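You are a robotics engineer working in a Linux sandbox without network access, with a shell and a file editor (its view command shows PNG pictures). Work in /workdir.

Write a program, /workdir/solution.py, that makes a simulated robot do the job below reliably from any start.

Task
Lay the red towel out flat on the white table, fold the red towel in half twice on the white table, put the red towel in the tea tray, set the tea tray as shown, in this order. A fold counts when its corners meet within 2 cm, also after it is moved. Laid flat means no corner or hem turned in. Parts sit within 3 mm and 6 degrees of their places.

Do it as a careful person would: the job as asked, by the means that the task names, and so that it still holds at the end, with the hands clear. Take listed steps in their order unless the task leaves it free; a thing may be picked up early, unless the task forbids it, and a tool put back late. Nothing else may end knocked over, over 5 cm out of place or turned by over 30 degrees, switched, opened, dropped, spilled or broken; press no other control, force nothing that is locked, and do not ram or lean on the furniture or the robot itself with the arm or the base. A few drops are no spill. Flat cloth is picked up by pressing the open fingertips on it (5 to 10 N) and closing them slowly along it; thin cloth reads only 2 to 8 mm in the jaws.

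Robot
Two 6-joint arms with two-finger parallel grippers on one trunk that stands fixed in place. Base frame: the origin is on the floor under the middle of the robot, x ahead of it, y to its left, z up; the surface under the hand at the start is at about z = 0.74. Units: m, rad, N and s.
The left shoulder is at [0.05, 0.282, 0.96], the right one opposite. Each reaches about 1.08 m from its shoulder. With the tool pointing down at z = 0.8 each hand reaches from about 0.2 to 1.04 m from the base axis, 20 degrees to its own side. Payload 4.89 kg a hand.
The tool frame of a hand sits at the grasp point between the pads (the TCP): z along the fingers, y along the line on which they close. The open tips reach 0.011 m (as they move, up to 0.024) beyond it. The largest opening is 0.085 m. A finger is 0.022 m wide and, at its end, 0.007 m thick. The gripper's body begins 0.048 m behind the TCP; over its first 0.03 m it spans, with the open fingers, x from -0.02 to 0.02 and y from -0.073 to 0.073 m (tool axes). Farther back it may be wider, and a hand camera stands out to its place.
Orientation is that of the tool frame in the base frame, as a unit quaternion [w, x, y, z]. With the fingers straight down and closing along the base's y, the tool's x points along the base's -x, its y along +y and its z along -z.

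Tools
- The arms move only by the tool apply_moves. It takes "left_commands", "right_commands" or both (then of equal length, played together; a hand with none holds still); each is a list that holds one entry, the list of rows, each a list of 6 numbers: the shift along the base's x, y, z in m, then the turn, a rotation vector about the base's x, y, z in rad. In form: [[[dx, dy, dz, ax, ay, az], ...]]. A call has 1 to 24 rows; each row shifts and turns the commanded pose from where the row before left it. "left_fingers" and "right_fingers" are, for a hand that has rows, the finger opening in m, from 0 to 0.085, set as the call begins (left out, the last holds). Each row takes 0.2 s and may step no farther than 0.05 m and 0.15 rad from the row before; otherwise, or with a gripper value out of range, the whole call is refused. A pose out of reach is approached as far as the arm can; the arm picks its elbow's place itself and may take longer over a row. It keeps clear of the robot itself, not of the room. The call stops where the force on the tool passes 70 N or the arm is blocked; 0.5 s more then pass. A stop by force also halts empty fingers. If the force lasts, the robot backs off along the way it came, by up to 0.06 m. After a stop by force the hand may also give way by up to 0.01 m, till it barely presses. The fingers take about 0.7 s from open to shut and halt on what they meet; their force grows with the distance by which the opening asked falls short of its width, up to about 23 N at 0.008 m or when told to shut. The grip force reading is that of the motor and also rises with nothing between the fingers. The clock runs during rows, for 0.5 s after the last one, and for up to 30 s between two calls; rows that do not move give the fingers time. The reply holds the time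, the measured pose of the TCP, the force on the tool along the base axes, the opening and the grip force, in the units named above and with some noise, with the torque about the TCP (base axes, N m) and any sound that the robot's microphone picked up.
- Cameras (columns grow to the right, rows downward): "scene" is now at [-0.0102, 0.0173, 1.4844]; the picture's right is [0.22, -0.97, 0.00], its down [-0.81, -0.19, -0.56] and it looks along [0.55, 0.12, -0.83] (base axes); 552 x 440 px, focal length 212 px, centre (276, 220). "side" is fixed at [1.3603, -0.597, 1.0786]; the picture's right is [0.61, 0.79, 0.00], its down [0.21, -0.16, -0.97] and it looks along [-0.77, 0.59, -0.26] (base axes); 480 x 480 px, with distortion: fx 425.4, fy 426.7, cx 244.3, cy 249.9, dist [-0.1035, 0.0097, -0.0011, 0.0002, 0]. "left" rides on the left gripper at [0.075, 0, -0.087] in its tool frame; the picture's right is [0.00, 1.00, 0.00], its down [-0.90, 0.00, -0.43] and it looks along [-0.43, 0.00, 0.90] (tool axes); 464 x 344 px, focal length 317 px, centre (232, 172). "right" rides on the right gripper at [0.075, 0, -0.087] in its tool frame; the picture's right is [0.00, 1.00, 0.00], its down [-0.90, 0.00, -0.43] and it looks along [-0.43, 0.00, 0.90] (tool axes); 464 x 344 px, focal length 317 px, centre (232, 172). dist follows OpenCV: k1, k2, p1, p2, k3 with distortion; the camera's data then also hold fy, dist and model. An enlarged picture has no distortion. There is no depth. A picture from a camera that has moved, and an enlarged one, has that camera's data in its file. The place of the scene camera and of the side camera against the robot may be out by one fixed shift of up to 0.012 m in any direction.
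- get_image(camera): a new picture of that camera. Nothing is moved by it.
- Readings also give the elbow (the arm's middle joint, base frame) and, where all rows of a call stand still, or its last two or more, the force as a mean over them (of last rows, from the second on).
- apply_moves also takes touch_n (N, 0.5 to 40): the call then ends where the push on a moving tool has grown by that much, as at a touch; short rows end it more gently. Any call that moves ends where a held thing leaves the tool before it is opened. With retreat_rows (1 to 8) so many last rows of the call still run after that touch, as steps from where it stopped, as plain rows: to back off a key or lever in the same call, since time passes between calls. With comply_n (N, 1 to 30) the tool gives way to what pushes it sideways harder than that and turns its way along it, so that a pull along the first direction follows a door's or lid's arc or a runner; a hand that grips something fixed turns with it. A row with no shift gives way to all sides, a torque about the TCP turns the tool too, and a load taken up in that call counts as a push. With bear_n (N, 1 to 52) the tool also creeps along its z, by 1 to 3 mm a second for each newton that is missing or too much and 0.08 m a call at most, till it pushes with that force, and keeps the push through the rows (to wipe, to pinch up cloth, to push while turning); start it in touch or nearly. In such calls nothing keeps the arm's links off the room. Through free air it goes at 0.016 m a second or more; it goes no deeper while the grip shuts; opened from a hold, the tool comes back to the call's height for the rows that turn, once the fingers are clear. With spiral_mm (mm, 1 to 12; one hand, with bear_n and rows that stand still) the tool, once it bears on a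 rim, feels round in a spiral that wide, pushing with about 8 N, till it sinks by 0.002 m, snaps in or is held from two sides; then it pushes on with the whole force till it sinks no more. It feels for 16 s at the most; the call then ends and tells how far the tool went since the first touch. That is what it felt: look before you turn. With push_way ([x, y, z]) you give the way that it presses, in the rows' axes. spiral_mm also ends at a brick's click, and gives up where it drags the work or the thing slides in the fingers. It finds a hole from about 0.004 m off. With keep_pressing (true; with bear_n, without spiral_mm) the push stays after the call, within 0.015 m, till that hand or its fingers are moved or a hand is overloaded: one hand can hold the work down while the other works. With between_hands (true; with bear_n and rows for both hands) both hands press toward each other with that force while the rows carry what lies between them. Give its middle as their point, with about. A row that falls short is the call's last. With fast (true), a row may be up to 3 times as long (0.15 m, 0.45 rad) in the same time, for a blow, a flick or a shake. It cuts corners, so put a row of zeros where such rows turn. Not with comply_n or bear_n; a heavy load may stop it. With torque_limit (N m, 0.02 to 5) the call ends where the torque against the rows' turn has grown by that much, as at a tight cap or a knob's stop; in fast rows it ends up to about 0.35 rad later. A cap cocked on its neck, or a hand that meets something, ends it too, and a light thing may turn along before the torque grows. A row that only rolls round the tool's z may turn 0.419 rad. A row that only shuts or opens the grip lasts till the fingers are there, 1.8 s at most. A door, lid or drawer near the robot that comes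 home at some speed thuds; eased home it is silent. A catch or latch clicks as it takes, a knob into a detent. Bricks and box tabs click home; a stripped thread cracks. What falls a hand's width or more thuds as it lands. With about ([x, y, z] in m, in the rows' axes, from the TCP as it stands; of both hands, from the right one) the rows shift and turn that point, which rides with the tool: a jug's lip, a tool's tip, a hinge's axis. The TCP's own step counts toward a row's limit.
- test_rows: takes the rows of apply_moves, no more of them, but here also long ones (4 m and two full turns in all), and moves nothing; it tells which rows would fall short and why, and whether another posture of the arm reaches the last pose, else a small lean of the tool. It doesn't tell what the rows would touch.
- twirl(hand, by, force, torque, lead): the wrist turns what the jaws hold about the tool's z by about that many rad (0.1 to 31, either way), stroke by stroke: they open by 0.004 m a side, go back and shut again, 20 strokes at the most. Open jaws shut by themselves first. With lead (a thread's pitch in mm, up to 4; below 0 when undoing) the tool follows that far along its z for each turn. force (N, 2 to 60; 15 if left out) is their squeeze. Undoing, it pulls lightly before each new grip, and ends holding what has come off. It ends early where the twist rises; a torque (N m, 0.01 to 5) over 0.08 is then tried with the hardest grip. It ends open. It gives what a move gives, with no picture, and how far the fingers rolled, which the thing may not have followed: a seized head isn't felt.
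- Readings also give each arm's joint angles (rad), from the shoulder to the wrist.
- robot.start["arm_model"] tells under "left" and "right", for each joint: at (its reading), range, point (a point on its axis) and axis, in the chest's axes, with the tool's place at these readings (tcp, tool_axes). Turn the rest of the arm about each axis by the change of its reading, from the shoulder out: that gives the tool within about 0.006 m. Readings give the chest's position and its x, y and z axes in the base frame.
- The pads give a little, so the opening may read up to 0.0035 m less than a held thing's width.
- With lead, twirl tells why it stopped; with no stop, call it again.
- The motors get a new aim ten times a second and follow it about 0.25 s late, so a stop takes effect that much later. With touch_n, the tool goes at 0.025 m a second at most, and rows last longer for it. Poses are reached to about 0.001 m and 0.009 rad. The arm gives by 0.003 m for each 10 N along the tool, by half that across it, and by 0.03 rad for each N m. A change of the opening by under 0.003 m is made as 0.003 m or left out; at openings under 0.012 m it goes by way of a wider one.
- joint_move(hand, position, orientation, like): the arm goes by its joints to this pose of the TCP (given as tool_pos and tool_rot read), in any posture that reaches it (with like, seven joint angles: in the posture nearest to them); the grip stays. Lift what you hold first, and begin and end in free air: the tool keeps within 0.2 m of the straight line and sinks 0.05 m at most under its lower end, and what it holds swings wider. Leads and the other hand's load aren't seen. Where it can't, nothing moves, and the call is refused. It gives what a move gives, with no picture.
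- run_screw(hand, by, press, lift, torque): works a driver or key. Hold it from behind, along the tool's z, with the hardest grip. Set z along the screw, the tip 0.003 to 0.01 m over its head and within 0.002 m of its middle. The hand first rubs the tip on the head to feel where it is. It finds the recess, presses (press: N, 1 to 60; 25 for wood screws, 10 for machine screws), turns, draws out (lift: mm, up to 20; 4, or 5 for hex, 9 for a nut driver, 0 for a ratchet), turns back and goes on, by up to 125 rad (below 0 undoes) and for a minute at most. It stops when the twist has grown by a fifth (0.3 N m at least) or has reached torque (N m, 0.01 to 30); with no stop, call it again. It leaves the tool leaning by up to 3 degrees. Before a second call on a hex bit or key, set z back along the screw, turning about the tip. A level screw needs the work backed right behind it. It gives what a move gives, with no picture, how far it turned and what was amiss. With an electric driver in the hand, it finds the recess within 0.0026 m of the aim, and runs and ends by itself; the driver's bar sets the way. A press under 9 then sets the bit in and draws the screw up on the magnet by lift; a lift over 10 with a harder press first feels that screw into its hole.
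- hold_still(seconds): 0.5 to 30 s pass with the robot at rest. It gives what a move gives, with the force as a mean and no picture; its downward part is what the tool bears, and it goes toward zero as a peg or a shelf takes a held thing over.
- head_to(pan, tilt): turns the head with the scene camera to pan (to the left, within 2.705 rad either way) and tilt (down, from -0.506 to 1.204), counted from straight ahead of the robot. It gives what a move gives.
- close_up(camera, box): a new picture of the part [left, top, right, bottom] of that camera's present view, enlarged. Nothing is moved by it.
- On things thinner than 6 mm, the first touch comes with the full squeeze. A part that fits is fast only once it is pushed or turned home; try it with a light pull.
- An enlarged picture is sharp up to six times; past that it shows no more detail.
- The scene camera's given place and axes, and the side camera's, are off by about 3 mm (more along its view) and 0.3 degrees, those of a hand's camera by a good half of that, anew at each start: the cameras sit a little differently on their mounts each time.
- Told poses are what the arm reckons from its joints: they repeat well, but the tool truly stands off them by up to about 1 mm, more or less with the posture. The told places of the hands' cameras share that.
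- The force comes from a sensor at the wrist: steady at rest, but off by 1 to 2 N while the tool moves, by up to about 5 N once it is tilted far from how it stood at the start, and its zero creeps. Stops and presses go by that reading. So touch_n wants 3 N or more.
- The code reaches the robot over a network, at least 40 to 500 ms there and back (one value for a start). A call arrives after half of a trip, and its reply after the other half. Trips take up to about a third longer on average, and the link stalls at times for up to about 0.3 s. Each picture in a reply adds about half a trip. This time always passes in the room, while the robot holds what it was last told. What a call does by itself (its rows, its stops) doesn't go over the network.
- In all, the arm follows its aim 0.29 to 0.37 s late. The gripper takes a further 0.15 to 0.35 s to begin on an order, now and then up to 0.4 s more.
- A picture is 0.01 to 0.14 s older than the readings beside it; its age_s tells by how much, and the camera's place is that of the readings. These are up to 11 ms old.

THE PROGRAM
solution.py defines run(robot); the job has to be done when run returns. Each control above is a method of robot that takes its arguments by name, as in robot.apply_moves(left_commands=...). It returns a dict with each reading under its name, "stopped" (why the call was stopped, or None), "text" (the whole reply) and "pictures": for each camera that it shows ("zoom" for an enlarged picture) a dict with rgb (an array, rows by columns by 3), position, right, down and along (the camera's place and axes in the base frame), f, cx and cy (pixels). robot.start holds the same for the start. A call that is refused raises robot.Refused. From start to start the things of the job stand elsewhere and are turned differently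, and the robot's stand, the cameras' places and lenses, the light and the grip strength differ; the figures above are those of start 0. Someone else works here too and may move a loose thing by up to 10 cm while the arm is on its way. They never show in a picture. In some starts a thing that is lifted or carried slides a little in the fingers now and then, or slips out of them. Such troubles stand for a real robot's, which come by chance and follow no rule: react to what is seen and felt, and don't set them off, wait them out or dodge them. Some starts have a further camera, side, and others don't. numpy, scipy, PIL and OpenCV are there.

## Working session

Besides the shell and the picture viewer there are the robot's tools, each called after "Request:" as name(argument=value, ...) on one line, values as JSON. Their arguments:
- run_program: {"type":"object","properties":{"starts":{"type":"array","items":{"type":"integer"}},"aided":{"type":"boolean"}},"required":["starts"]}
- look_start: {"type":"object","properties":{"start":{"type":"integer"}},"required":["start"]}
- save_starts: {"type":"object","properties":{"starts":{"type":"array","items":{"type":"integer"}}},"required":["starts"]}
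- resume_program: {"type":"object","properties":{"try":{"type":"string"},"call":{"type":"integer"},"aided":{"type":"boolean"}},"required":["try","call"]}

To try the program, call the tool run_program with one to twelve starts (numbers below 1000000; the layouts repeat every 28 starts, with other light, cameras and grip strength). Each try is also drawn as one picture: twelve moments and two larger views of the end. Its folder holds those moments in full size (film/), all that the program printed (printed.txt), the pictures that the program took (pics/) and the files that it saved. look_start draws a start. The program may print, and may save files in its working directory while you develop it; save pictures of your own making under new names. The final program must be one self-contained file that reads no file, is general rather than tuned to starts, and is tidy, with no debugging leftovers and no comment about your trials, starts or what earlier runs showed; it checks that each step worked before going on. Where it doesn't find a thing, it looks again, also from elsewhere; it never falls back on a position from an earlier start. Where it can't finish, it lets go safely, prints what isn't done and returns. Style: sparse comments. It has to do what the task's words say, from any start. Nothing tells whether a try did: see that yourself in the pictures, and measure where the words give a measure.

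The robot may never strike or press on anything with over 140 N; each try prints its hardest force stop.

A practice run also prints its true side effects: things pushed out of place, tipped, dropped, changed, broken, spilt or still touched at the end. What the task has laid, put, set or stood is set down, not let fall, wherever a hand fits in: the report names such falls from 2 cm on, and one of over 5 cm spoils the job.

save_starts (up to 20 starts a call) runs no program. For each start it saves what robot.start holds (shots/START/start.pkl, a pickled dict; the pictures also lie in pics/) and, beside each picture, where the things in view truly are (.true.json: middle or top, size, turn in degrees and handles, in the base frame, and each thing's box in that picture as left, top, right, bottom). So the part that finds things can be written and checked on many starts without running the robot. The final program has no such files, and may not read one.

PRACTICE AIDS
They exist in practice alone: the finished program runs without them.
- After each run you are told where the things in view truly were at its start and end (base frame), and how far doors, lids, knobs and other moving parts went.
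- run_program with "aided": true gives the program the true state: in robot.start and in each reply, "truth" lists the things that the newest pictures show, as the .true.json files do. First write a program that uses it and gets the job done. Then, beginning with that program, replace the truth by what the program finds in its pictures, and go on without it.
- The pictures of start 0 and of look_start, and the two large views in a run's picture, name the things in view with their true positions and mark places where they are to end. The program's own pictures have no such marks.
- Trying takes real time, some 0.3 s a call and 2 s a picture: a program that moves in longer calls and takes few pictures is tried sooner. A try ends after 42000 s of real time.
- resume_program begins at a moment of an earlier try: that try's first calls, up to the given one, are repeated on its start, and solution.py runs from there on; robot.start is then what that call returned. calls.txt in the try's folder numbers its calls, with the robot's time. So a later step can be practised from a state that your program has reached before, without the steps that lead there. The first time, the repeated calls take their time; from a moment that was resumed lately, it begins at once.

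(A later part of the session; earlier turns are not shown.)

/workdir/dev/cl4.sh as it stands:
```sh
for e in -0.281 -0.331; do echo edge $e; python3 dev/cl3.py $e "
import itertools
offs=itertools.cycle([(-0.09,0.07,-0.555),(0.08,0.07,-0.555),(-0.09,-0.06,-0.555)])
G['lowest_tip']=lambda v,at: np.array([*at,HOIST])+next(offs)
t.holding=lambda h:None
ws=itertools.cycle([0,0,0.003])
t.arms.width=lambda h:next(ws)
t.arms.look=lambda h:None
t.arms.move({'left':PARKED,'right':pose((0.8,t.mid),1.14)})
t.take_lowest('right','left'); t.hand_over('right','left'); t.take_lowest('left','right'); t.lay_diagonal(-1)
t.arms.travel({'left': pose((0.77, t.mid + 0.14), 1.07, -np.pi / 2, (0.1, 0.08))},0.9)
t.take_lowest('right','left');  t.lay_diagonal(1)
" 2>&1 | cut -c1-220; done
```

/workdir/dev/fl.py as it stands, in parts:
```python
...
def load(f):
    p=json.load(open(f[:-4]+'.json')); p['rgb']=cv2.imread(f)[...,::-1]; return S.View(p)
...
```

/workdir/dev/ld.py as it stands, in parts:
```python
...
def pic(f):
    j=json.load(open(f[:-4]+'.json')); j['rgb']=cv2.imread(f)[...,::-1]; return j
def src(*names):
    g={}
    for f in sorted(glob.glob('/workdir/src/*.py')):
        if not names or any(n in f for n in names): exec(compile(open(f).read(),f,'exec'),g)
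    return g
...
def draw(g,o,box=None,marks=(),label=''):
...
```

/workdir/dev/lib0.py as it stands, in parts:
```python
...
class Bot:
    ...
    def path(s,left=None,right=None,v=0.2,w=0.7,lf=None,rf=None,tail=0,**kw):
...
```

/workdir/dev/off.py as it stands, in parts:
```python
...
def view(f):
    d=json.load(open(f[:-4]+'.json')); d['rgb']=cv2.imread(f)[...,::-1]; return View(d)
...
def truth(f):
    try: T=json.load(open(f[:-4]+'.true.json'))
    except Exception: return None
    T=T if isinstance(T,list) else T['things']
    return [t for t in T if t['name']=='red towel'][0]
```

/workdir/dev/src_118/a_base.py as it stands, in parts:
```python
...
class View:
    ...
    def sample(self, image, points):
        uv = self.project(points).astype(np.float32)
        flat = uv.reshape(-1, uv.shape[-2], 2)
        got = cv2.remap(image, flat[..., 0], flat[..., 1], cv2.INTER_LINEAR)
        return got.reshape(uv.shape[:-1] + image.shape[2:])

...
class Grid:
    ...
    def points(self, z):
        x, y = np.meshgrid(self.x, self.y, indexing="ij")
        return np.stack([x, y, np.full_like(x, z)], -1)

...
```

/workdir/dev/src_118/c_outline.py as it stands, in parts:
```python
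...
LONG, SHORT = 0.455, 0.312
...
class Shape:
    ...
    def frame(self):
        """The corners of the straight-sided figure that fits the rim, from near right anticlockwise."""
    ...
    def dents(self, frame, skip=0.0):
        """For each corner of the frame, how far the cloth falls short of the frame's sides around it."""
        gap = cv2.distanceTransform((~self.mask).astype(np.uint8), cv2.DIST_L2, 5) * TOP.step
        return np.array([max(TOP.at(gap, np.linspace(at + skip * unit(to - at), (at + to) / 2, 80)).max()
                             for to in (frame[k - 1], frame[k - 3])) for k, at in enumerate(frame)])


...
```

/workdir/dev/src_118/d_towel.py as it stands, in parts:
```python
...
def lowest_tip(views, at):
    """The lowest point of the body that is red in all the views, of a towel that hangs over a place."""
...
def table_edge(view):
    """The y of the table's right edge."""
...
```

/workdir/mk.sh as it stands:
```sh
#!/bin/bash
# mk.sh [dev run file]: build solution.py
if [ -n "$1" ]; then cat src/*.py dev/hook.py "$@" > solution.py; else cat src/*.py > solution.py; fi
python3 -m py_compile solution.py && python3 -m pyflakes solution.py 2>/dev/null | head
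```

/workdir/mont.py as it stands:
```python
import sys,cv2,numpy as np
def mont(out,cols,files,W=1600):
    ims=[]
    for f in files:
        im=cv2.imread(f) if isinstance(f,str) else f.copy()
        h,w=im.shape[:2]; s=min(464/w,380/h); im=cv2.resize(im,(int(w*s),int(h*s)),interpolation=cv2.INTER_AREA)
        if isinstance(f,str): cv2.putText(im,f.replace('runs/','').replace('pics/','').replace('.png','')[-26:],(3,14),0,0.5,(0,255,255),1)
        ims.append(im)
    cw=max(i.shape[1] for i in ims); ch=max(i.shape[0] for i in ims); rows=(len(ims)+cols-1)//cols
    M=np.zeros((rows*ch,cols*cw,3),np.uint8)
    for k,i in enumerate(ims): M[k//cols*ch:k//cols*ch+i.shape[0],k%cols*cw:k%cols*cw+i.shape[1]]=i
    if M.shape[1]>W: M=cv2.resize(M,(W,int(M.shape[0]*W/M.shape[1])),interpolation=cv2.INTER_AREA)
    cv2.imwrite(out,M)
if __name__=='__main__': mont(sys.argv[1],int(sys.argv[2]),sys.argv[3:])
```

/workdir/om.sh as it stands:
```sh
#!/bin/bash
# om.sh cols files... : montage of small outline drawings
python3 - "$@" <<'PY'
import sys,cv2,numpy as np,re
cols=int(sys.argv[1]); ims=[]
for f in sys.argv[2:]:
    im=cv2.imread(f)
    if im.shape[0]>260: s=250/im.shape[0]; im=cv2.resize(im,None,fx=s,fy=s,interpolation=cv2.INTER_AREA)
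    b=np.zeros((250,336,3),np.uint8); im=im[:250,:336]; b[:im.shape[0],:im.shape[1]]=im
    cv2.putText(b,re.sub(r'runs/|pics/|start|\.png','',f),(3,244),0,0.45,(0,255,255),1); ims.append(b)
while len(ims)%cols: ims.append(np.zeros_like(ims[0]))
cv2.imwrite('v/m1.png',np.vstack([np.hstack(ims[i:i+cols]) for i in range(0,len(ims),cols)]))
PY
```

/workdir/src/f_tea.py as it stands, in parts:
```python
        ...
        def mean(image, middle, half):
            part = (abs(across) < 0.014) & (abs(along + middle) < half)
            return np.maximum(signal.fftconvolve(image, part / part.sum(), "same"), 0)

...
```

```bash
cd /workdir && cat dev/off.py | head -30; cat dev/mock.py dev/kin.py dev/cl2.py; ./om.sh 3 runs/119_start259/pics/03[368]_right.png runs/119_start259/pics/04[57]_right.png
```

```text
import json,sys,numpy as np,cv2,glob,re
src=''.join(open(f).read() for f in sorted(glob.glob('/workdir/src/*.py'))); exec(src)
def view(f):
    d=json.load(open(f[:-4]+'.json')); d['rgb']=cv2.imread(f)[...,::-1]; return View(d)
def pics(run,upto,n):
    fs=[f for f in sorted(glob.glob(f'/workdir/runs/{run}/pics/*.png')) if re.search('(left|right).png',f) and int(f.split('/')[-1].split('_')[0])<=upto]
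    return fs[-n:]
def truth(f):
    try: T=json.load(open(f[:-4]+'.true.json'))
    except Exception: return None
    T=T if isinstance(T,list) else T['things']
    return [t for t in T if t['name']=='red towel'][0]
import numpy as np, cv2, pickle, os, sys, runpy
from scipy.spatial.transform import Rotation as Rot
class Mock:
    class Refused(Exception): pass
    def __init__(s,rect=(0.68,0.98,-0.265,0.185)):
        s.start=pickle.load(open('/workdir/shots/0/start.pkl','rb')); s.rect=rect; s.t=0
        s.p={h:np.array(s.start[h+'_tool_pos']) for h in('left','right')}
        s.R={h:Rot.from_quat(np.roll(s.start[h+'_tool_rot'],-1)) for h in s.p}; s.w={h:0.085 for h in s.p}; s.yaw={h:0. for h in s.p}; s.held=0.003
    def st(s):
        d={'time':s.t,'stopped':None,'text':''}
        for h in s.p:
            d.update({h+'_tool_pos':s.p[h].tolist(),h+'_tool_rot':np.roll(s.R[h].as_quat(),1).tolist(),h+'_grip_width':max(s.w[h],s.held),h+'_contact_force':[0,0,0],h+'_grasp_force':20,h+'_joint angles':[0,0,0,0,0,0,s.yaw[h]*(1 if h=='left' else -1)]})
        return d
    def apply_moves(s,**a):
        n=set()
        for h in s.p:
            if h+'_commands' in a:
                rows=np.array(a[h+'_commands'][0]); n.add(len(rows)); assert 0<len(rows)<=24
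                assert np.linalg.norm(rows[:,:3],axis=1).max()<=0.05 and np.linalg.norm(rows[:,3:],axis=1).max()<=0.15,rows
                if 'touch_n' in a: rows=rows[:max(1,len(rows)//4)]
                for r in rows: s.p[h]=s.p[h]+r[:3]; s.yaw[h]-=r[3:]@s.R[h].as_matrix()[:,2]; s.R[h]=Rot.from_rotvec(r[3:])*s.R[h]
                s.w[h]=a.get(h+'_fingers',s.w[h]); assert 0<=s.w[h]<=0.085
        assert len(n)==1; s.t+=0.2*n.pop()+0.6
        d=s.st()
        if 'touch_n' in a: d['stopped']='touch'
        return d
    def hold_still(s,seconds): s.t+=seconds; return s.st()
    def get_image(s,camera):
        if camera not in s.p: return {'pictures':{}}
        R=s.R[camera].as_matrix(); o=s.p[camera]+R@[0.075,0,-0.087]; A=np.array([[0,1,0],[-.903,0,-.43],[-.43,0,.903]])@R.T
        v,u=np.mgrid[0:688,0:928]/2+.25; d=np.stack([(u-232)/317,(v-172)/317,np.ones_like(u)],-1)@A; P=o+d*((0.742-o[2])/d[...,2:])
        im=np.full(P.shape,200.); im[P[...,1]<-0.28]=(190,140,80); x0,x1,y0,y1=s.rect
        m=(P[...,0]>x0)&(P[...,0]<x1)&(P[...,1]>y0)&(P[...,1]<y1); im[m]=(190,70,70)
        im[m&((P[...,0]-x0-0.003)%0.048<0.006)]=220
        return {'pictures':{camera:dict(rgb=cv2.resize(im,(464,344),interpolation=cv2.INTER_AREA).astype(np.uint8),position=o,right=A[0],down=A[1],along=A[2],f=317,cx=232,cy=172)}}
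if __name__=='__main__':
    os.makedirs('/tmp/mock',exist_ok=True); os.chdir('/tmp/mock'); os.system('rm -f *.png')
    g=runpy.run_path('/workdir/solution.py')
    if len(sys.argv)>1: globals().update(g); exec(sys.argv[1])
    else: g['run'](Mock())
    print(open('log.txt').read()[-1500:])
import numpy as np
from scipy.spatial.transform import Rotation as Rot
DOWN=np.diag([-1.,1,-1])
def rv(v):
    v=np.asarray(v,float); a=np.linalg.norm(v)
    if a<1e-12: return np.eye(3)
    x,y,z=v/a; K=np.array([[0,-z,y],[z,0,-x],[-y,x,0]])
    return np.eye(3)+np.sin(a)*K+(1-np.cos(a))*K@K
def Rz(a): return rv([0,0,a])
def Rx(a): return rv([a,0,0])
def Ry(a): return rv([0,a,0])
class Kin:
    def __init__(s,m,chest):
        s.at=np.array(m['at']); s.pt=np.array(m['point'])+chest; s.ax=np.array(m['axis']); s.tcp=np.array(m['tcp'])+chest
        s.R0=np.array(m['tool_axes']).T; s.rng=np.array(m['range'])
    def fk(s,q):
        R=np.eye(3); t=np.zeros(3); P=[];A=[]
        for i in range(7):
            p=R@s.pt[i]+t; a=R@s.ax[i]; P.append(p);A.append(a)
            Ri=rv(a*(q[i]-s.at[i])); R=Ri@R; t=Ri@(t-p)+p
        return R@s.tcp+t,R@s.R0,np.array(P),np.array(A)
    def ik(s,p,R,q=None):
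        q=(s.at if q is None else q).copy()
        for it in range(80):
            t,Rt,P,A=s.fk(q)
            e=np.r_[p-t,0.3*Rot.from_matrix(R@Rt.T).as_rotvec()]
            if np.linalg.norm(e)<2e-4: return q,True
            J=np.vstack([np.cross(A,t-P).T,0.3*A.T])
            dq=J.T@np.linalg.solve(J@J.T+1e-4*np.eye(6),e)
            q=np.clip(q+dq*min(1,0.4/np.abs(dq).max()),s.rng[:,0]+[0,0,0,0.15,0,0,0],s.rng[:,1])
        return q,False
import sys,pickle
sys.path.insert(0,'/workdir/dev')
from kin import Kin
import glob
exec(''.join(open(f).read() for f in sorted(glob.glob('/workdir/src/[a-d]*.py'))))
start=pickle.load(open('/workdir/shots/0/start.pkl','rb'))
K={h:Kin(start['arm_model'][h],np.array([0,0,0.96])) for h in HANDS}
def world(edge):
    U,V=np.meshgrid(np.linspace(0.23,0.68,46),np.linspace(0,1,32))
    leaf=np.stack([U,edge+0.281+0.238+0.147*V,0.74+0.265*V],-1).reshape(-1,3)
    U,V=np.meshgrid(np.linspace(0.22,0.66,45),np.linspace(0.33,0.52,20))
    tea=np.stack([U,edge+V,0*U+0.82],-1).reshape(-1,3)
    return leaf,tea
def spheres(h,P,q=None):
    R=rotation(P); p=tcp(P)
    if q is None:
        for t in np.linspace(0,1,6):
            Q=pose((0.6,0.27*SIDE[h]),1.09)*(1-t)+t*P; q,ok=K[h].ik(tcp(Q),rotation(Q),q)
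    q,ok=K[h].ik(p,R,q); _,_,J,A=K[h].fk(q)
    out=unit(J[4]-J[5]); S=[]
    for t in np.linspace(0,1,8): S.append((J[3]+t*(J[4]-J[3]),0.05,'fore'))
    for t in np.linspace(-0.02,0.13,5): S.append((J[4]-t*out,0.052,'w1'))
    for t in np.linspace(-0.2,1,4): S.append((J[5]+t*(p-0.242*R[:,2]-J[5]),0.05,'w2'))
    for t in np.linspace(0.09,0.26,5): S.append((p-t*R[:,2],0.048,'w3'))
    S.append((p+R@[0.075,0,-0.087],0.03,'cam'))
    for y in(-0.05,0.05): S.append((p+R@[0,y,-0.05],0.028,'grip'))
    return S,q,ok
def clear(h,P,edge):
    S,q,ok=spheres(h,P); leaf,tea=world(edge)
    f=lambda W:min((int(1000*(np.linalg.norm(W-c,axis=1).min()-r)),n) for c,r,n in S)
    return 'ok' if ok else 'NO',f(leaf),f(tea),min((int(1000*(c[2]-r-0.765)),n) for c,r,n in S),q.round(1).tolist()
if __name__=='__main__': exec(sys.argv[1])
```

View /workdir/v/m1.png

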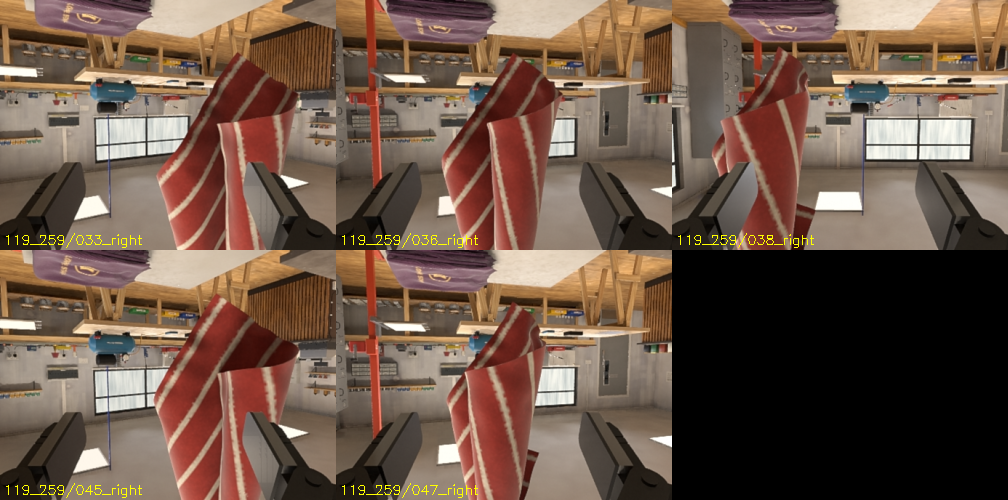

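```bash
cd /workdir && ./mk.sh && python3 - <<'E'
exec(open('dev/off.py').read())
for run,ks in (('119_start259',(33,36,38)),):
    v0=view(f'runs/{run}/pics/002_right.png'); e=table_edge(v0); print('edge',e)
    mid=e+LONG/2+0.022; at=np.array([0.8,mid-0.02+0.06])
    vs=[view(f'runs/{run}/pics/{k:03d}_right.png') for k in ks]
    print(lowest_tip(vs,at), at)
fs=sorted(glob.glob('runs/120_start259/pics/*right.png')); print(fs); print(truth(fs[-1])['own_corners'])
E
bash dev/cl4.sh; sed -n 28,40p runs/119_start259/calls.txt
```

```text
edge -0.2859999999999998
[0.77797143 0.02818571 1.01634286] [0.8    0.0035]
['runs/120_start259/pics/036_right.png', 'runs/120_start259/pics/038_right.png', 'runs/120_start259/pics/040_right.png']
edge -0.281
top {'leaf': (74, 'left', 'w1'), 'tea': (23, 'left', 'grip')}
take_lowest:668 {'tea': (47, 'left', 'w2'), 'IK': (0, 'left', array([ 0.6,  0.8,  0. ,  0.2,  2.3,  2.3, -2.3]))}
take_lowest:671 {'trunk': (71, 'left', 'w2'), 'leaf': (63, 'left', 'w1'), 'arms': (19, 'fore', 'w3'), 'tea': (72, 'left', 'w2'), 'IK': (0, 'left', array([ 0.6,  0.8,  0. ,  0.2,  2.3,  2.3, -2.3]))}
take_lowest:677 {'tea': (32, 'left', 'w2'), 'leaf': (58, 'left', 'w1'), 'IK': (0, 'left', array([ 0.6,  0.8,  0. ,  0.2,  2.3,  2.3, -2.3])), 'arms': (38, 'fore', 'w2')}
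take_lowest:679 {'tea': (47, 'left', 'w2'), 'IK': (0, 'left', array([ 0.6,  0.8,  0. ,  0.2,  2.3,  2.3, -2.3]))}
lay_diagonal:711 {'tea': (2, 'left', 'grip'), 'leaf': (56, 'left', 'w1')}
lay_diagonal:712 {'leaf': (56, 'left', 'w1'), 'tea': (2, 'left', 'grip')}
edge -0.331
top {'leaf': (72, 'left', 'w1'), 'tea': (23, 'left', 'grip')}
take_lowest:668 {'tea': (47, 'left', 'w2'), 'IK': (0, 'left', array([ 0.6,  0.8,  0. ,  0.2,  2.2,  2.1, -2.4]))}
take_lowest:671 {'trunk': (70, 'left', 'w2'), 'leaf': (64, 'left', 'w1'), 'arms': (-19, 'fore', 'w3'), 'tea': (72, 'left', 'w2'), 'IK': (0, 'left', array([ 0.6,  1. ,  0. ,  0.2,  2.1,  2.4, -2.3]))}
take_lowest:677 {'tea': (32, 'left', 'w2'), 'leaf': (61, 'left', 'w1'), 'IK': (0, 'left', array([ 0.6,  1. ,  0. ,  0.2,  2.1,  2.4, -2.3])), 'arms': (-5, 'fore', 'w3')}
take_lowest:679 {'tea': (47, 'left', 'w2'), 'IK': (0, 'left', array([ 0.6,  0.8,  0. ,  0.2,  2.3,  2.4, -2.3]))}
lay_diagonal:711 {'tea': (2, 'left', 'grip'), 'leaf': (36, 'left', 'fore')}
lay_diagonal:712 {'leaf': (36, 'left', 'fore'), 'tea': (2, 'left', 'grip')}
28 57.8 s get_image
29 59.8 s apply_moves
30 59.9 s get_image
31 63.6 s apply_moves
32 66.6 s apply_moves
33 68.7 s apply_moves
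34 71.2 s apply_moves
35 71.3 s get_image
36 73.3 s apply_moves
37 73.3 s get_image
38 74.7 s apply_moves
39 77.7 s apply_moves
40 78.6 s apply_movesTraceback (most recent call last):
  File "<stdin>", line 7, in <module>
TypeError: 'NoneType' object is not subscriptable
```

```bash
cd /workdir && for e in -0.281 -0.331; do for h in left right; do for inw in -0.2 0.0 0.1 0.3 0.5 0.6 0.7; do echo -n "$e $h $inw: "; python3 dev/cl3.py $e "
holder='$h'; taker=[h for h in HANDS if h!=holder][0]
t.arms.move({'left':PARKED,'right':pose((0.6,-0.27),1.09)})
at = np.array([0.8, t.mid - 0.02 + 0.06 * SIDE[holder]])
t.arms.move({holder: level(holder, at, HOIST, 2.5, $inw)})
print('span %.3f'%arm_span(holder,level(holder, at, HOIST, 2.5, $inw))[0],end=' ')
m.rep.clear()
for yaw, sight in -SIDE[taker] * np.array([(0.5, 0.8), (0.25, 0.2), (0.0, -0.45)]):
    t.arms.move({taker: pose(at - 0.26 * heading(sight), HOIST - 0.4, yaw, 1.2 * heading(yaw))})
" 2>&1 | cut -c1-220; done; done; done
```

```text
-0.281 left -0.2: span 0.818 top {'IK': (0, 'left', array([ 0.6,  0.8,  0. ,  0.2,  2.3,  2.3, -2.3])), 'trunk': (73, 'right', 'w2'), 'arms': (19, 'fore', 'w3')}
-0.281 left 0.0: span 0.790 top {'trunk': (73, 'right', 'w2')}
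-0.281 left 0.1: span 0.778 top {'trunk': (73, 'right', 'w2')}
-0.281 left 0.3: span 0.762 top {'trunk': (73, 'right', 'w2')}
-0.281 left 0.5: span 0.756 top {'trunk': (73, 'right', 'w2')}
-0.281 left 0.6: span 0.757 top {'trunk': (73, 'right', 'w2')}
-0.281 left 0.7: span 0.760 top {'trunk': (73, 'right', 'w2')}
-0.281 right -0.2: span 0.768 top {'trunk': (71, 'left', 'w2'), 'arms': (51, 'w3', 'fore')}
-0.281 right 0.0: span 0.744 top {'trunk': (71, 'left', 'w2')}
-0.281 right 0.1: span 0.735 top {'trunk': (71, 'left', 'w2')}
-0.281 right 0.3: span 0.724 top {'trunk': (71, 'left', 'w2')}
-0.281 right 0.5: span 0.724 top {'trunk': (71, 'left', 'w2')}
-0.281 right 0.6: span 0.727 top {'trunk': (71, 'left', 'w2')}
-0.281 right 0.7: span 0.733 top {'trunk': (71, 'left', 'w2')}
-0.331 left -0.2: span 0.845 top {'IK': (0, 'left', array([ 0.6,  1. ,  0. ,  0.2,  2.1,  2.4, -2.3])), 'arms': (27, 'fore', 'w3'), 'trunk': (75, 'right', 'w2')}
-0.331 left 0.0: span 0.816 top {'IK': (0, 'left', array([ 0.6,  0.8,  0. ,  0.2,  2.3,  2.1, -2.4])), 'trunk': (75, 'right', 'w2'), 'arms': (66, 'fore', 'w2')}
-0.331 left 0.1: span 0.803 top {'trunk': (75, 'right', 'w2')}
-0.331 left 0.3: span 0.785 top {'trunk': (75, 'right', 'w2')}
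-0.331 left 0.5: span 0.776 top {'trunk': (75, 'right', 'w2')}
-0.331 left 0.6: span 0.775 top {'trunk': (75, 'right', 'w2')}
-0.331 left 0.7: span 0.777 top {'trunk': (75, 'right', 'w2')}
-0.331 right -0.2: span 0.747 top {'trunk': (70, 'left', 'w2'), 'arms': (56, 'w3', 'fore')}
-0.331 right 0.0: span 0.725 top {'trunk': (70, 'left', 'w2')}
-0.331 right 0.1: span 0.718 top {'trunk': (70, 'left', 'w2')}
-0.331 right 0.3: span 0.710 top {'trunk': (70, 'left', 'w2')}
-0.331 right 0.5: span 0.713 top {'trunk': (70, 'left', 'w2')}
-0.331 right 0.6: span 0.718 top {'trunk': (70, 'left', 'w2')}
-0.331 right 0.7: span 0.725 top {'trunk': (70, 'left', 'w2')}
```

```bash
cd /workdir && cat dev/un.py dev/un2.py | head -60; for s in 255 257 258; do echo $s; ls runs/119_start$s/pics/*.png | xargs -n1 basename | sed 's/.png//; s/_right/r/; s/_left/l/' | tr '\n' ' '; echo; done
```

```text
# un.py run [from to] : montage of surveys of an unaided run
import sys; sys.path.insert(0,'dev'); from ld import *
g=src(); d=glob.glob('runs/'+sys.argv[1])[0]; ims=[]
lo,hi=(int(a) for a in sys.argv[2:4]) if len(sys.argv)>2 else (0,99)
k=0
for f in sorted(glob.glob(d+'/pics/*_right.png')):
    p=pic(f)
    if abs(p['position'][2]-1.2336)<0.003 and abs(p['position'][0]-0.5546)<0.01:
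        k+=1
        if not lo<=k<=hi: continue
        o=g['Outline']([g['View'](p)]); im=draw(g,o,label='%d %s %.2f'%(k,f[-13:-10],o.area/0.455/0.312))
        ims.append(cv2.resize(im,(240,186),interpolation=cv2.INTER_AREA))
cols=6
while len(ims)%cols: ims.append(np.zeros_like(ims[0]))
cv2.imwrite('v/m1.png',np.vstack([np.hstack(ims[i:i+cols]) for i in range(0,len(ims),cols)]))
import sys; sys.path.insert(0,'dev'); from ld import *
g=src(); d=glob.glob('runs/'+sys.argv[1])[0]; ims=[]
fs=sorted(glob.glob(d+'/pics/*_right.png')+glob.glob(d+'/pics/*_left.png'))[2:]
k=0
for i,f in enumerate(fs):
    p=pic(f)
    if 'right' in f and abs(p['position'][2]-1.2336)<0.003 and abs(p['position'][0]-0.5546)<0.01:
        k+=1
        if k not in map(int,sys.argv[2:]): continue
        o=g['Outline']([g['View'](pic(x)) for x in fs[i:i+3]]); fr=o.frame()
        print(k,'call',[l.split()[0] for l in open(d+'/calls.txt') if 'get_image' in l][i],(g['sides'](fr)*1000).round(),(o.dents(fr)*1000).round(),(o.dents(fr,0.045)*1000).round())
        row=[cv2.resize(draw(g,o,(c-0.05,c+0.05)),(160,160),interpolation=cv2.INTER_CUBIC) for c in fr[[2,1,3,0]]]
        ims.append(np.hstack(row))
cv2.imwrite('v/m1.png',np.vstack([np.hstack(ims[i:i+2]) for i in range(0,len(ims),2)]))
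255
000l 000r 000_scene 000_side 002r 004r 007r 017l 020l 022l 033r 036r 038r 049l 052l 054l 067l 071l 073l 076l 087r 089r 091r 103l 105l 120r 122l 123r 126l 127r 145r 148l 149r 157r 159l 160r 174r 176l 177r 180r 182r 191l 193l 195l 204r 206r 208r 219l 221l 234r 236l 237r 251r 253l 254r 256l 257r 274r 277l 278r 280l 281r 294r 296l 297r 299l 300r 317r 319l 320r 328r 330l 331r 344r 346l 347r 349r 351r 360l 362l 364l 372r 375r 377r 385l 387l 389l 395l 397l 399l 408l 410l 423r 425l 426r 428l 429r 442r 444l 445r 447l 448r 465r 467l 468r 481r 483l 484r 491r 497l 505r 508r 510r 512r 514r 516r 518r 520r 527r 539r 542r 544r 546r 548r 550r 552r 555r 559r 561r 563r 566r 575r 577r 580r 589r 591r 593r 596r 606r 608r 610r 613r 622r 624r 627r 637r 639r 641r 643r 652r 654r 656r 658r 668r 670r 672r 674r 684r 686r 688r 691r 700r 703r 705r 707r 709r 711r 713r 
257
000l 000r 000_scene 000_side 002r 005r 007r 018l 021l 023l 035r 037r 040r 054l 056l 073r 075l 076r 079l 080r 099r 102l 103r 105l 106r 121r 124l 125r 127l 128r 147r 149l 150r 164r 166l 167r 175r 183r 190l 198r 201r 203r 205r 207r 209r 211r 214r 221r 234r 237r 239r 241r 243r 245r 247r 251r 254r 256r 258r 261r 271r 273r 275r 278r 288r 290r 292r 295r 305r 307r 309r 311r 317r 319r 321r 323r 325r 327r 329r 331r 333r 343r 345r 347r 349r 359r 361r 363r 365r 374r 376r 379r 382r 391r 394r 396r 398r 400r 403r 405r 
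258
000l 000r 000_scene 000_side 002r 004r 007r 017l 020l 022l 033r 036r 038r 051l 054l 063l 080r 084l 085r 100r 103l 104r 118r 121l 122r 124l 125r 139r 141l 142r 145l 146r 165r 167l 168r 176r 178l 179r 193r 195l 196r 204r 211l 218r 222r 224r 226r 228r 230r 232r 234r 242r 254r 257r 259r 262r 264r 266r 268r 271r 275r 277r 279r 282r 291r 294r 296r 299r 308r 310r 313r 316r 325r 327r 329r 331r 337r 339r 341r 343r 345r 347r 349r 351r 353r 363r 365r 367r 369r 379r 381r 383r 385r 394r 396r 398r 402r 411r 414r 416r 418r 420r 422r 424r 
```

```bash
cd /workdir && cat dev/ld.py; cat > dev/un3.py <<'E'
# un3.py run "149 150" "166 167" ... : top views of picture groups
import sys; sys.path.insert(0,'dev'); from ld import *
g=src(); d=glob.glob('runs/'+sys.argv[1])[0]; ims=[]
for grp in sys.argv[2:]:
    fs=[glob.glob(d+'/pics/%03d_*.png'%int(k))[0] for k in grp.split()]
    o=g['Outline']([g['View'](pic(x)) for x in fs],0.743); fr=o.frame()
    print(grp,(g['sides'](fr)*1000).round(),(o.dents(fr)*1000).round())
    lo,hi=fr.min(0)-0.025,fr.max(0)+0.025
    im=draw(g,o,(lo,hi),label=grp)
    s=min(620/im.shape[1],420/im.shape[0]); im=cv2.resize(im,None,fx=s,fy=s,interpolation=cv2.INTER_CUBIC)
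    b=np.zeros((420,620,3),np.uint8); b[:im.shape[0],:im.shape[1]]=im[:420,:620]; ims.append(b)
while len(ims)%2: ims.append(np.zeros_like(ims[0]))
cv2.imwrite('v/m1.png',np.vstack([np.hstack(ims[i:i+2]) for i in range(0,len(ims),2)]))
E
python3 dev/un3.py 119_start257 "147 149 150" "164 166 167" 198 234
```

```text
import json,glob,cv2,numpy as np,sys
sys.path.insert(0,'/workdir')
from mont import mont
def pic(f):
    j=json.load(open(f[:-4]+'.json')); j['rgb']=cv2.imread(f)[...,::-1]; return j
def src(*names):
    g={}
    for f in sorted(glob.glob('/workdir/src/*.py')):
        if not names or any(n in f for n in names): exec(compile(open(f).read(),f,'exec'),g)
    return g
def truth(n):
    T={}
    for f in glob.glob('/workdir/shots/%d/pics/*.true.json'%(n%28)):
        j=json.load(open(f)); j=j['things'] if isinstance(j,dict) else j
        for t in j: T[t['name']+str(t.get('centre'))]=t
    return list(T.values())
def draw(g,o,box=None,marks=(),label=''):
    TOP=g['TOP']; P=TOP.points(0.742); im=np.zeros(P.shape,np.uint8)
    for v in o.views:
        s=v.sees(P); im[s]=np.clip(v.sample(v.rgb,P)[s][:,::-1],0,255)
    im[tuple(o.cells.T)]=(0,255,0)
    c=lambda p:tuple(int(round(a)) for a in ((np.array(p[:2])-TOP.low)/TOP.step)[::-1])
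    for k in o.corners():
        cv2.line(im,c(k.at),c(k.at+0.028*k.inward),(255,0,0),2); cv2.putText(im,'%d'%np.degrees(k.angle),c(k.at),0,0.5,(255,0,0),1)
    for m in marks: cv2.circle(im,c(m),4,(0,0,0),1)
    (a,b),(d,e)=c(box[0] if box else (0.62,-0.35)),c(box[1] if box else (1.1,0.27))
    im=np.ascontiguousarray(im[b:e,a:d][::-1,::-1]); cv2.putText(im,label,(3,16),0,0.6,(0,255,255),2)
    return im
147 149 150 [315. 456. 310. 454.] [1. 3. 6. 2.]
164 166 167 [151. 456. 151. 457.] [1. 5. 6. 2.]
198 [158. 224. 146. 228.] [2. 1. 2. 2.]
234 [228. 149. 228. 168.] [ 5.  1.  1. 14.]
```

View /workdir/v/m1.png

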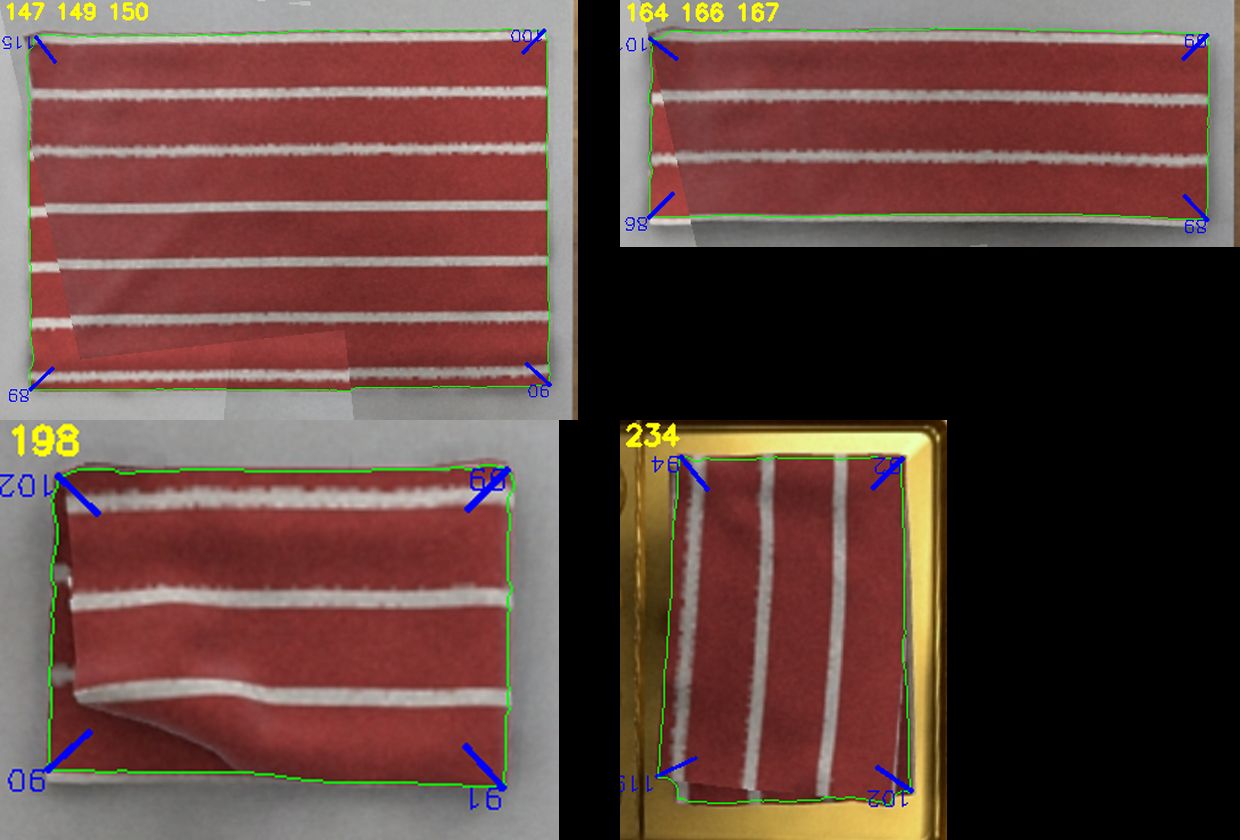

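```bash
cd /workdir && cat > dev/un4.py <<'E'
# un4.py 'runs' : fold 2 and in-tray pictures of each run
import sys; sys.path.insert(0,'dev'); from ld import *
g=src(); ims=[]
for d in sorted(glob.glob('runs/'+sys.argv[1])):
    fs=sorted(glob.glob(d+'/pics/*_right.png')); P=[json.load(open(f[:-4]+'.json'))['position'] for f in fs]
    hi=[i for i,p in enumerate(P) if abs(p[2]-1.18)<0.012 and i]
    tr=[i for i in hi if P[i][0]<0.5]
    if not tr: continue
    t=tr[-1]; before=[i for i in hi if i<t]
    for i,z in ((before[-1],0.745),(t,0.749)):
        o=g['Outline']([g['View'](pic(fs[i]))],z); fr=o.frame(); m=fr.mean(0)
        print(d[-3:],fs[i][-13:-10],(g['sides'](fr)*1000).round(),(o.dents(fr)*1000).round(),len(before))
        h=np.array([0.1,0.135]) if i!=t else np.array([0.135,0.1])
        G=g['Grid'](m-h,m+h,0.0009); v=o.views[0]; im=np.clip(v.sample(v.rgb,G.points(z))[::-1,::-1,::-1],0,255).astype(np.uint8)
        if i==t: im=np.rot90(im,-1)
        im=np.ascontiguousarray(im[:220,:300]); cv2.putText(im,d[-3:],(3,14),0,0.5,(255,0,0),2); ims.append(im)
while len(ims)%4: ims.append(np.zeros_like(ims[0]))
cv2.imwrite('v/m1.png',np.vstack([np.hstack(ims[i:i+4]) for i in range(0,len(ims),4)]))
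E
python3 dev/un4.py '119*'
```

```text
250 170 [151. 224. 162. 229.] [4. 1. 1. 5.] 5
250 182 [226. 151. 226. 152.] [1. 1. 2. 2.] 5
251 167 [152. 226. 166. 228.] [3. 2. 3. 2.] 5
251 179 [224. 155. 226. 142.] [1. 1. 6. 5.] 5
252 238 [153. 223. 152. 224.] [1. 2. 2. 2.] 5
252 250 [226. 148. 222. 165.] [10.  5.  2.  4.] 5
253 198 [161. 223. 164. 230.] [8. 2. 2. 7.] 5
253 211 [228. 146. 223. 164.] [12.  5.  2.  1.] 5
254 169 [153. 224. 148. 224.] [1. 2. 1. 2.] 5
254 182 [223. 151. 223. 150.] [ 1.  2.  5. 10.] 5
255 527 [160. 225. 157. 225.] [5. 3. 2. 1.] 7
255 539 [225. 149. 225. 161.] [8. 3. 5. 9.] 7
256 253 [154. 227. 148. 227.] [1. 1. 2. 2.] 5
256 265 [223. 145. 226. 154.] [1. 1. 1. 4.] 5
257 221 [157. 223. 147. 225.] [1. 2. 3. 2.] 6
257 234 [224. 146. 226. 166.] [ 5.  1.  1. 15.] 6
258 242 [150. 226. 164. 226.] [ 6.  2. 10.  4.] 5
258 254 [226. 152. 224. 151.] [2. 2. 2. 8.] 5
```

View /workdir/v/m1.png

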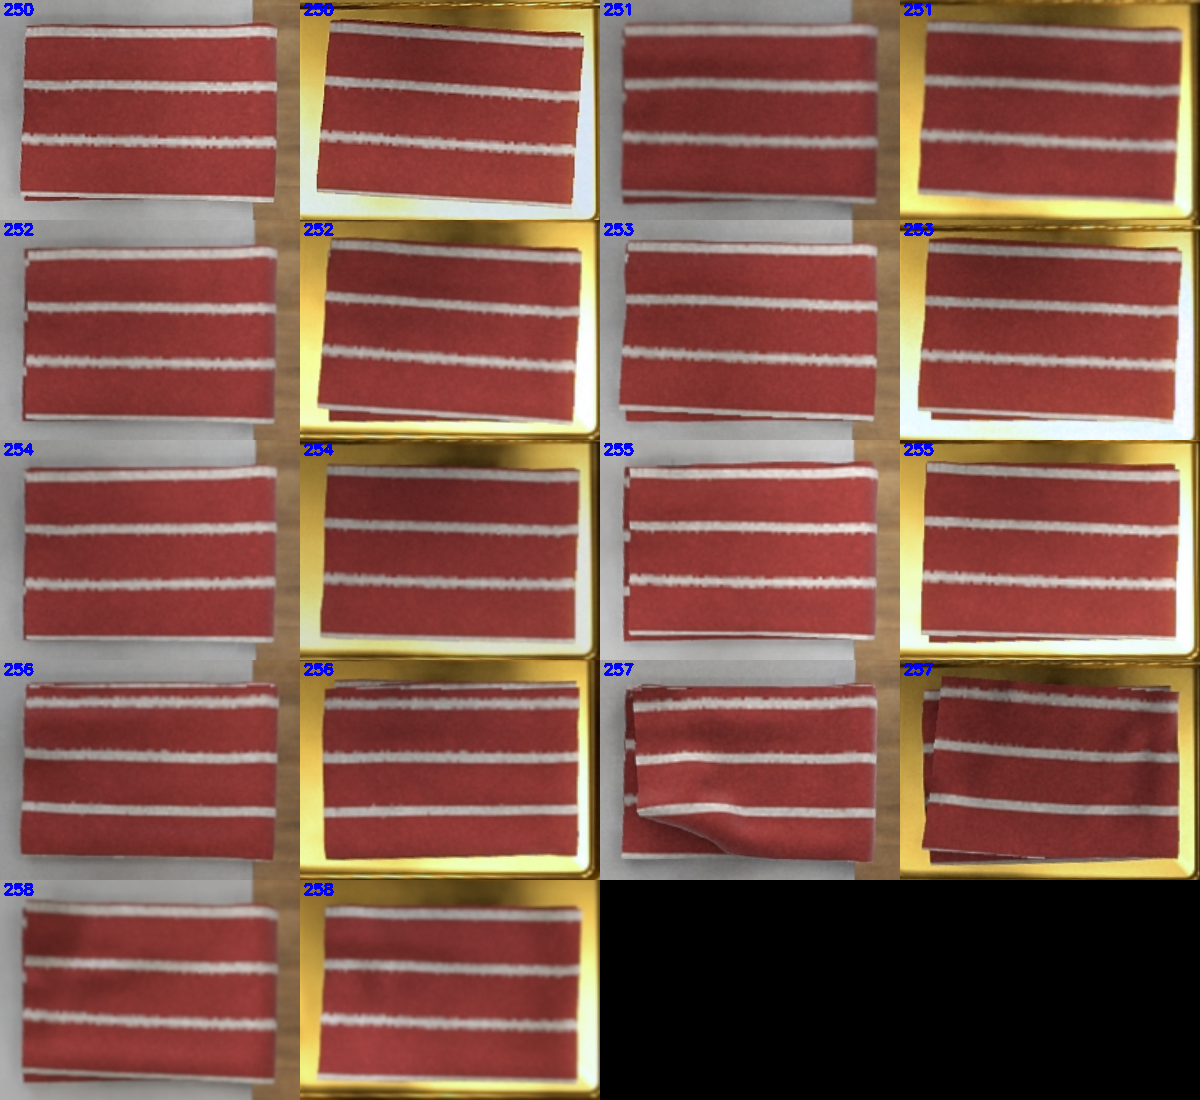

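```bash
cd /workdir && python3 dev/un3.py 119_start258 "118 121 122" "139 141 142" "165 167 168" "176 178 179" "193 195 196" 218
```

```text
118 121 122 [243. 422. 267. 455.] [32. 35.  9.  7.]
139 141 142 [241. 453. 265. 450.] [ 5. 11. 13.  3.]
165 167 168 [315. 450. 315. 454.] [ 3. 21.  2.  3.]
176 178 179 [314. 451. 316. 454.] [3. 7. 3. 2.]
193 195 196 [156. 458. 153. 451.] [2. 5. 7. 3.]
218 [150. 227. 165. 227.] [5. 3. 5. 3.]
```

View /workdir/v/m1.png

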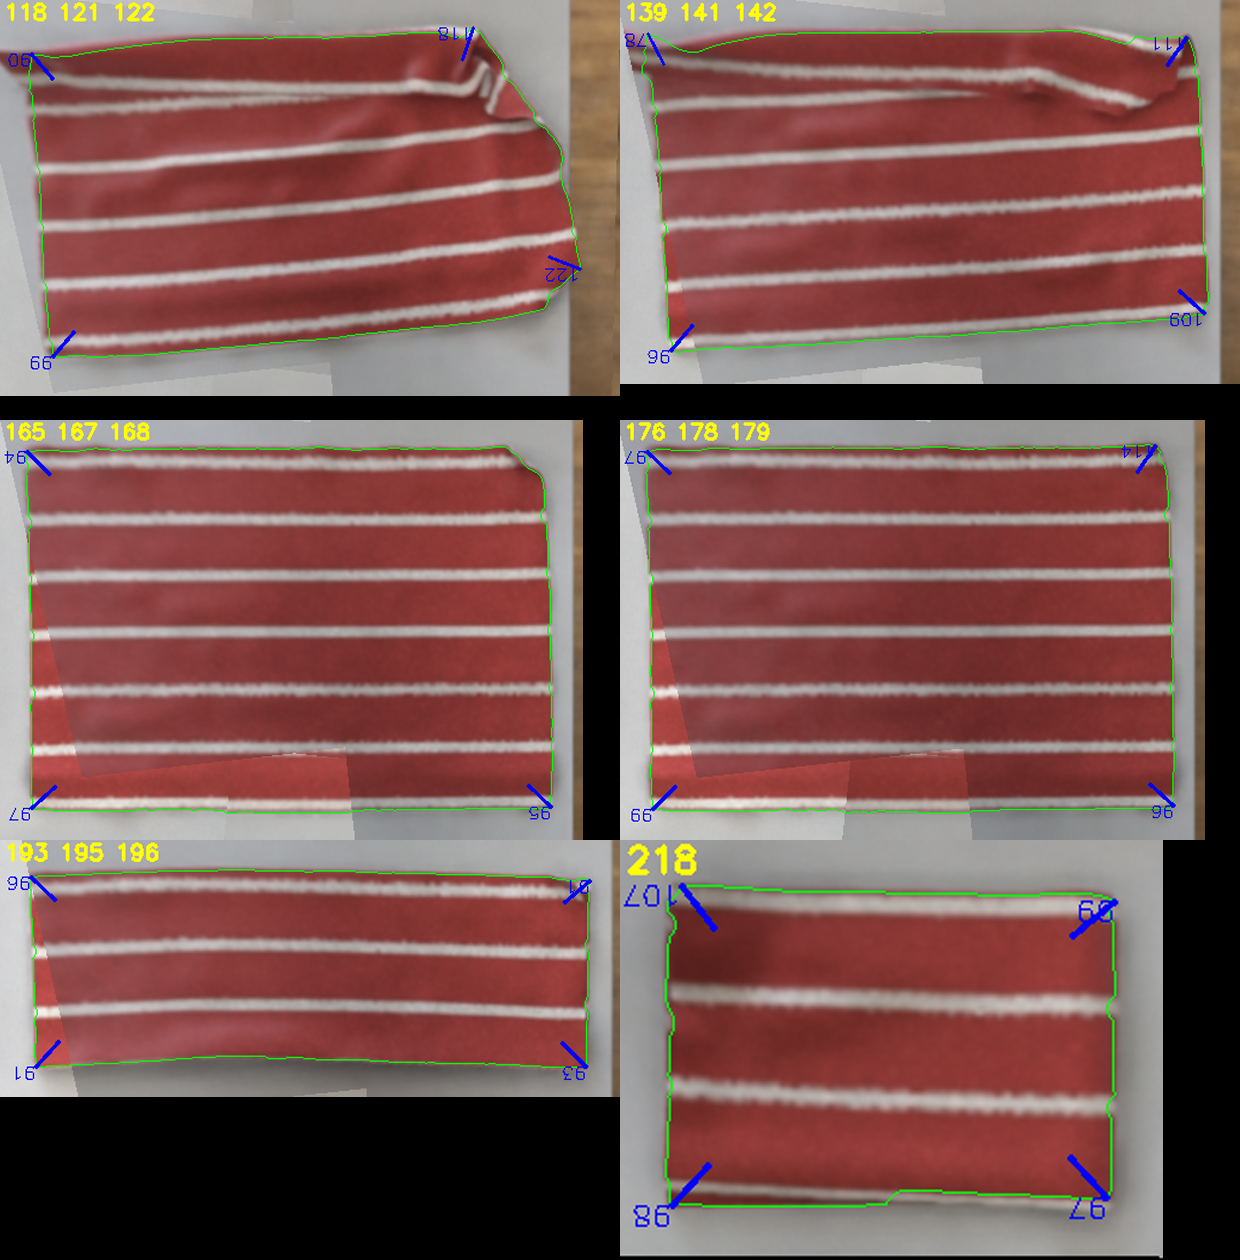

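```bash
cd /workdir; python3 dev/mi.py '113*'; grep -h "TIP" runs/113_start24[4568]/log.txt runs/113_start23[89]/log.txt
```

```text
238 OPEN b444~19:20/27 d500~25:20/20 s530 F s399 =84 (c22/1 b) O s374 =84 (d a) N s414 =101 (d c6/12 b a) FOLD1=13 FOLD2=13 IN=20 c312 t613
239 OPEN b449~25:16/23 d512~15:16/16 s530 F s412 =94 (c10/1 b) N s416 =105 (c d a b) FOLD1=8 FOLD2=8 IN=11 c288 t597
240 OPEN b455~27:20/24 d484~46:20/16 s514 F s404 =86 (c46/1 b) O s411 =84 (d a) N s408 =100 (d c b a2/9) FOLD1=8 FOLD2=7 IN=15 DROP DROP c460 t1026
241 OPEN b438~28:21/23 d506~16:21/21 s530 F s409 =92 (c15/1 b8/1) O s415 =93 (d a) N s423 =102 (d c b a) FOLD1=3 FOLD2=10 IN=13 c306 t696
242 OPEN b444~21:16/27 d520~5:16/12 s531 F s419 =99 (c13/1 b) O s415 =91 (d a) N s412 =101 (d c b a) FOLD1=4 FOLD2=11 IN=13 c304 t681
243 OPEN b442~27:20/24 d517~6:15/15 s530 F s420 =96 (c9/1 b11/1) N s415 =107 (c d a b) FOLD1=3 FOLD2=4 IN=11 c287 t561
244 OPEN b426~15:347/20 d465~66:347/20 a457~24:17/20 c504~30:17/17 s531 F s404 =97 (d24/1 a5/11) O s408 =84 (c b) N s416 =103 (c d11/15 a b) B1 =103 (c d4/16 a b) O s415 =88 (d a2/10) N s415 =98 (d c10/1 b10/1 a) O s423 =90 (c b) N s424 =103 (c d1/11 a b13/1) B3 =103 (c d2/11 a b12/1) O s408 =87 (d a4/12) N s415 =101 (d c b5/12 a) FOLD1=18 FOLD2=14 IN=13 c469 t961
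245 OPEN b463~19:25/15 c377~28:21/21 a526~7:15/21 s532 a509~22:21/21 c506~13:21/21 s531 O s416 =89 (d17/1 a) O s412 =92 (c b15/1) O s414 =90 (d14/1 a) O s410 =89 (c b) N s410 =107 (c d13/13 a b) B1 =105 (c d2/18 a b) FOLD1=22 FOLD2=21 IN=18 c392 t953
246 OPEN b468~25:25/15 d432~9:25/19 b532~17:19/15 s532 F DROP s431 =94 (c b41/1) O s423 =82 (d a8/1) N s416 =102 (d c b a) FOLD1=11 FOLD2=15 IN=22 c359 t706
247 OPEN b434~36:21/24 d500~20:21/21 s530 F s418 =89 (c b8/1) N s422 =103 (c d a b) FOLD1=10 FOLD2=11 IN=15 c287 t557
248 OPEN b456~14:16/20 c372~18:16/20 a511~19:20/16 s531 F DROP s395 =83 (d a8/2) N s424 =103 (d c b13/1 a) B2 =102 (d c b a) FOLD1=4 FOLD2=18 IN=20 c338 t676
249 OPEN b465~14:21/16 d519~18:21/16 s531 F DROP s430 =92 (c b) N s422 =106 (c d a b) FOLD1=6 FOLD2=8 IN=9 DROP c574 t1067
[ 148 c18 t32] TIP b off [55, -36, -426] err [-10, -6, 10] z [-400, -436, -190, -69]
[ 295 c30 t58] TIP d off [-71, 1, -465] err [-4, 51, -43] z [15, 1, -422, -422]
[ 438 c42 t84] TIP a off [-56, -1, -457] err [14, -20, 2] z [-459, -475, -140, -100]
[ 573 c54 t111] TIP c off [-72, -27, -504] err [11, 9, 27] z [1, -252, -531, -442]
[ 182 c18 t41] TIP b off [-68, -14, -463] err [1, 17, 9] z [-426, -472, -205, -69]
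[ 352 c30 t71] TIP c off [-3, -63, -377] err [18, -11, 19] z [-79, 12, -396, -342]
[ 525 c42 t105] TIP a off [34, 42, -526] err [1, 6, 5] z [-531, -421, 19, -260]
[ 760 c58 t151] TIP a off [-3, 21, -509] err [4, -3, 22] z [-531, -427, 17, -261]
[ 927 c70 t181] TIP c off [7, 8, -506] err [-7, 6, 10] z [26, -257, -516, -393]
[ 126 c18 t32] TIP b off [-65, -32, -468] err [-12, 19, 12] z [-438, -480, -210, -77]
[ 287 c30 t61] TIP d off [60, -17, -432] err [6, -7, 3] z [-151, -1, -405, -435]
[ 434 c42 t87] TIP b off [-67, 29, -532] err [8, 14, 6] z [-453, -538, -249, -5]
[ 151 c18 t33] TIP b off [38, -10, -456] err [4, 12, 7] z [-412, -463, -202, -28]
[ 335 c30 t60] TIP c off [-67, 1, -372] err [-9, -4, 16] z [-3, 0, -388, -338]
[ 530 c42 t87] TIP a off [-57, -2, -511] err [-11, -14, 8] z [-519, -431, 12, -237]
[ 158 c18 t34] TIP b off [29, 66, -444] err [10, -3, 16] z [-417, -460, -179, -6]
[ 314 c30 t60] TIP d off [-51, -38, -500] err [-6, -4, 24] z [-259, 24, -406, -524]
[ 162 c18 t36] TIP b off [0, -17, -449] err [17, -11, 15] z [-408, -464, -214, -61]
[ 299 c30 t63] TIP d off [-79, -29, -512] err [-9, 2, 13] z [-259, 24, -408, -525]
```

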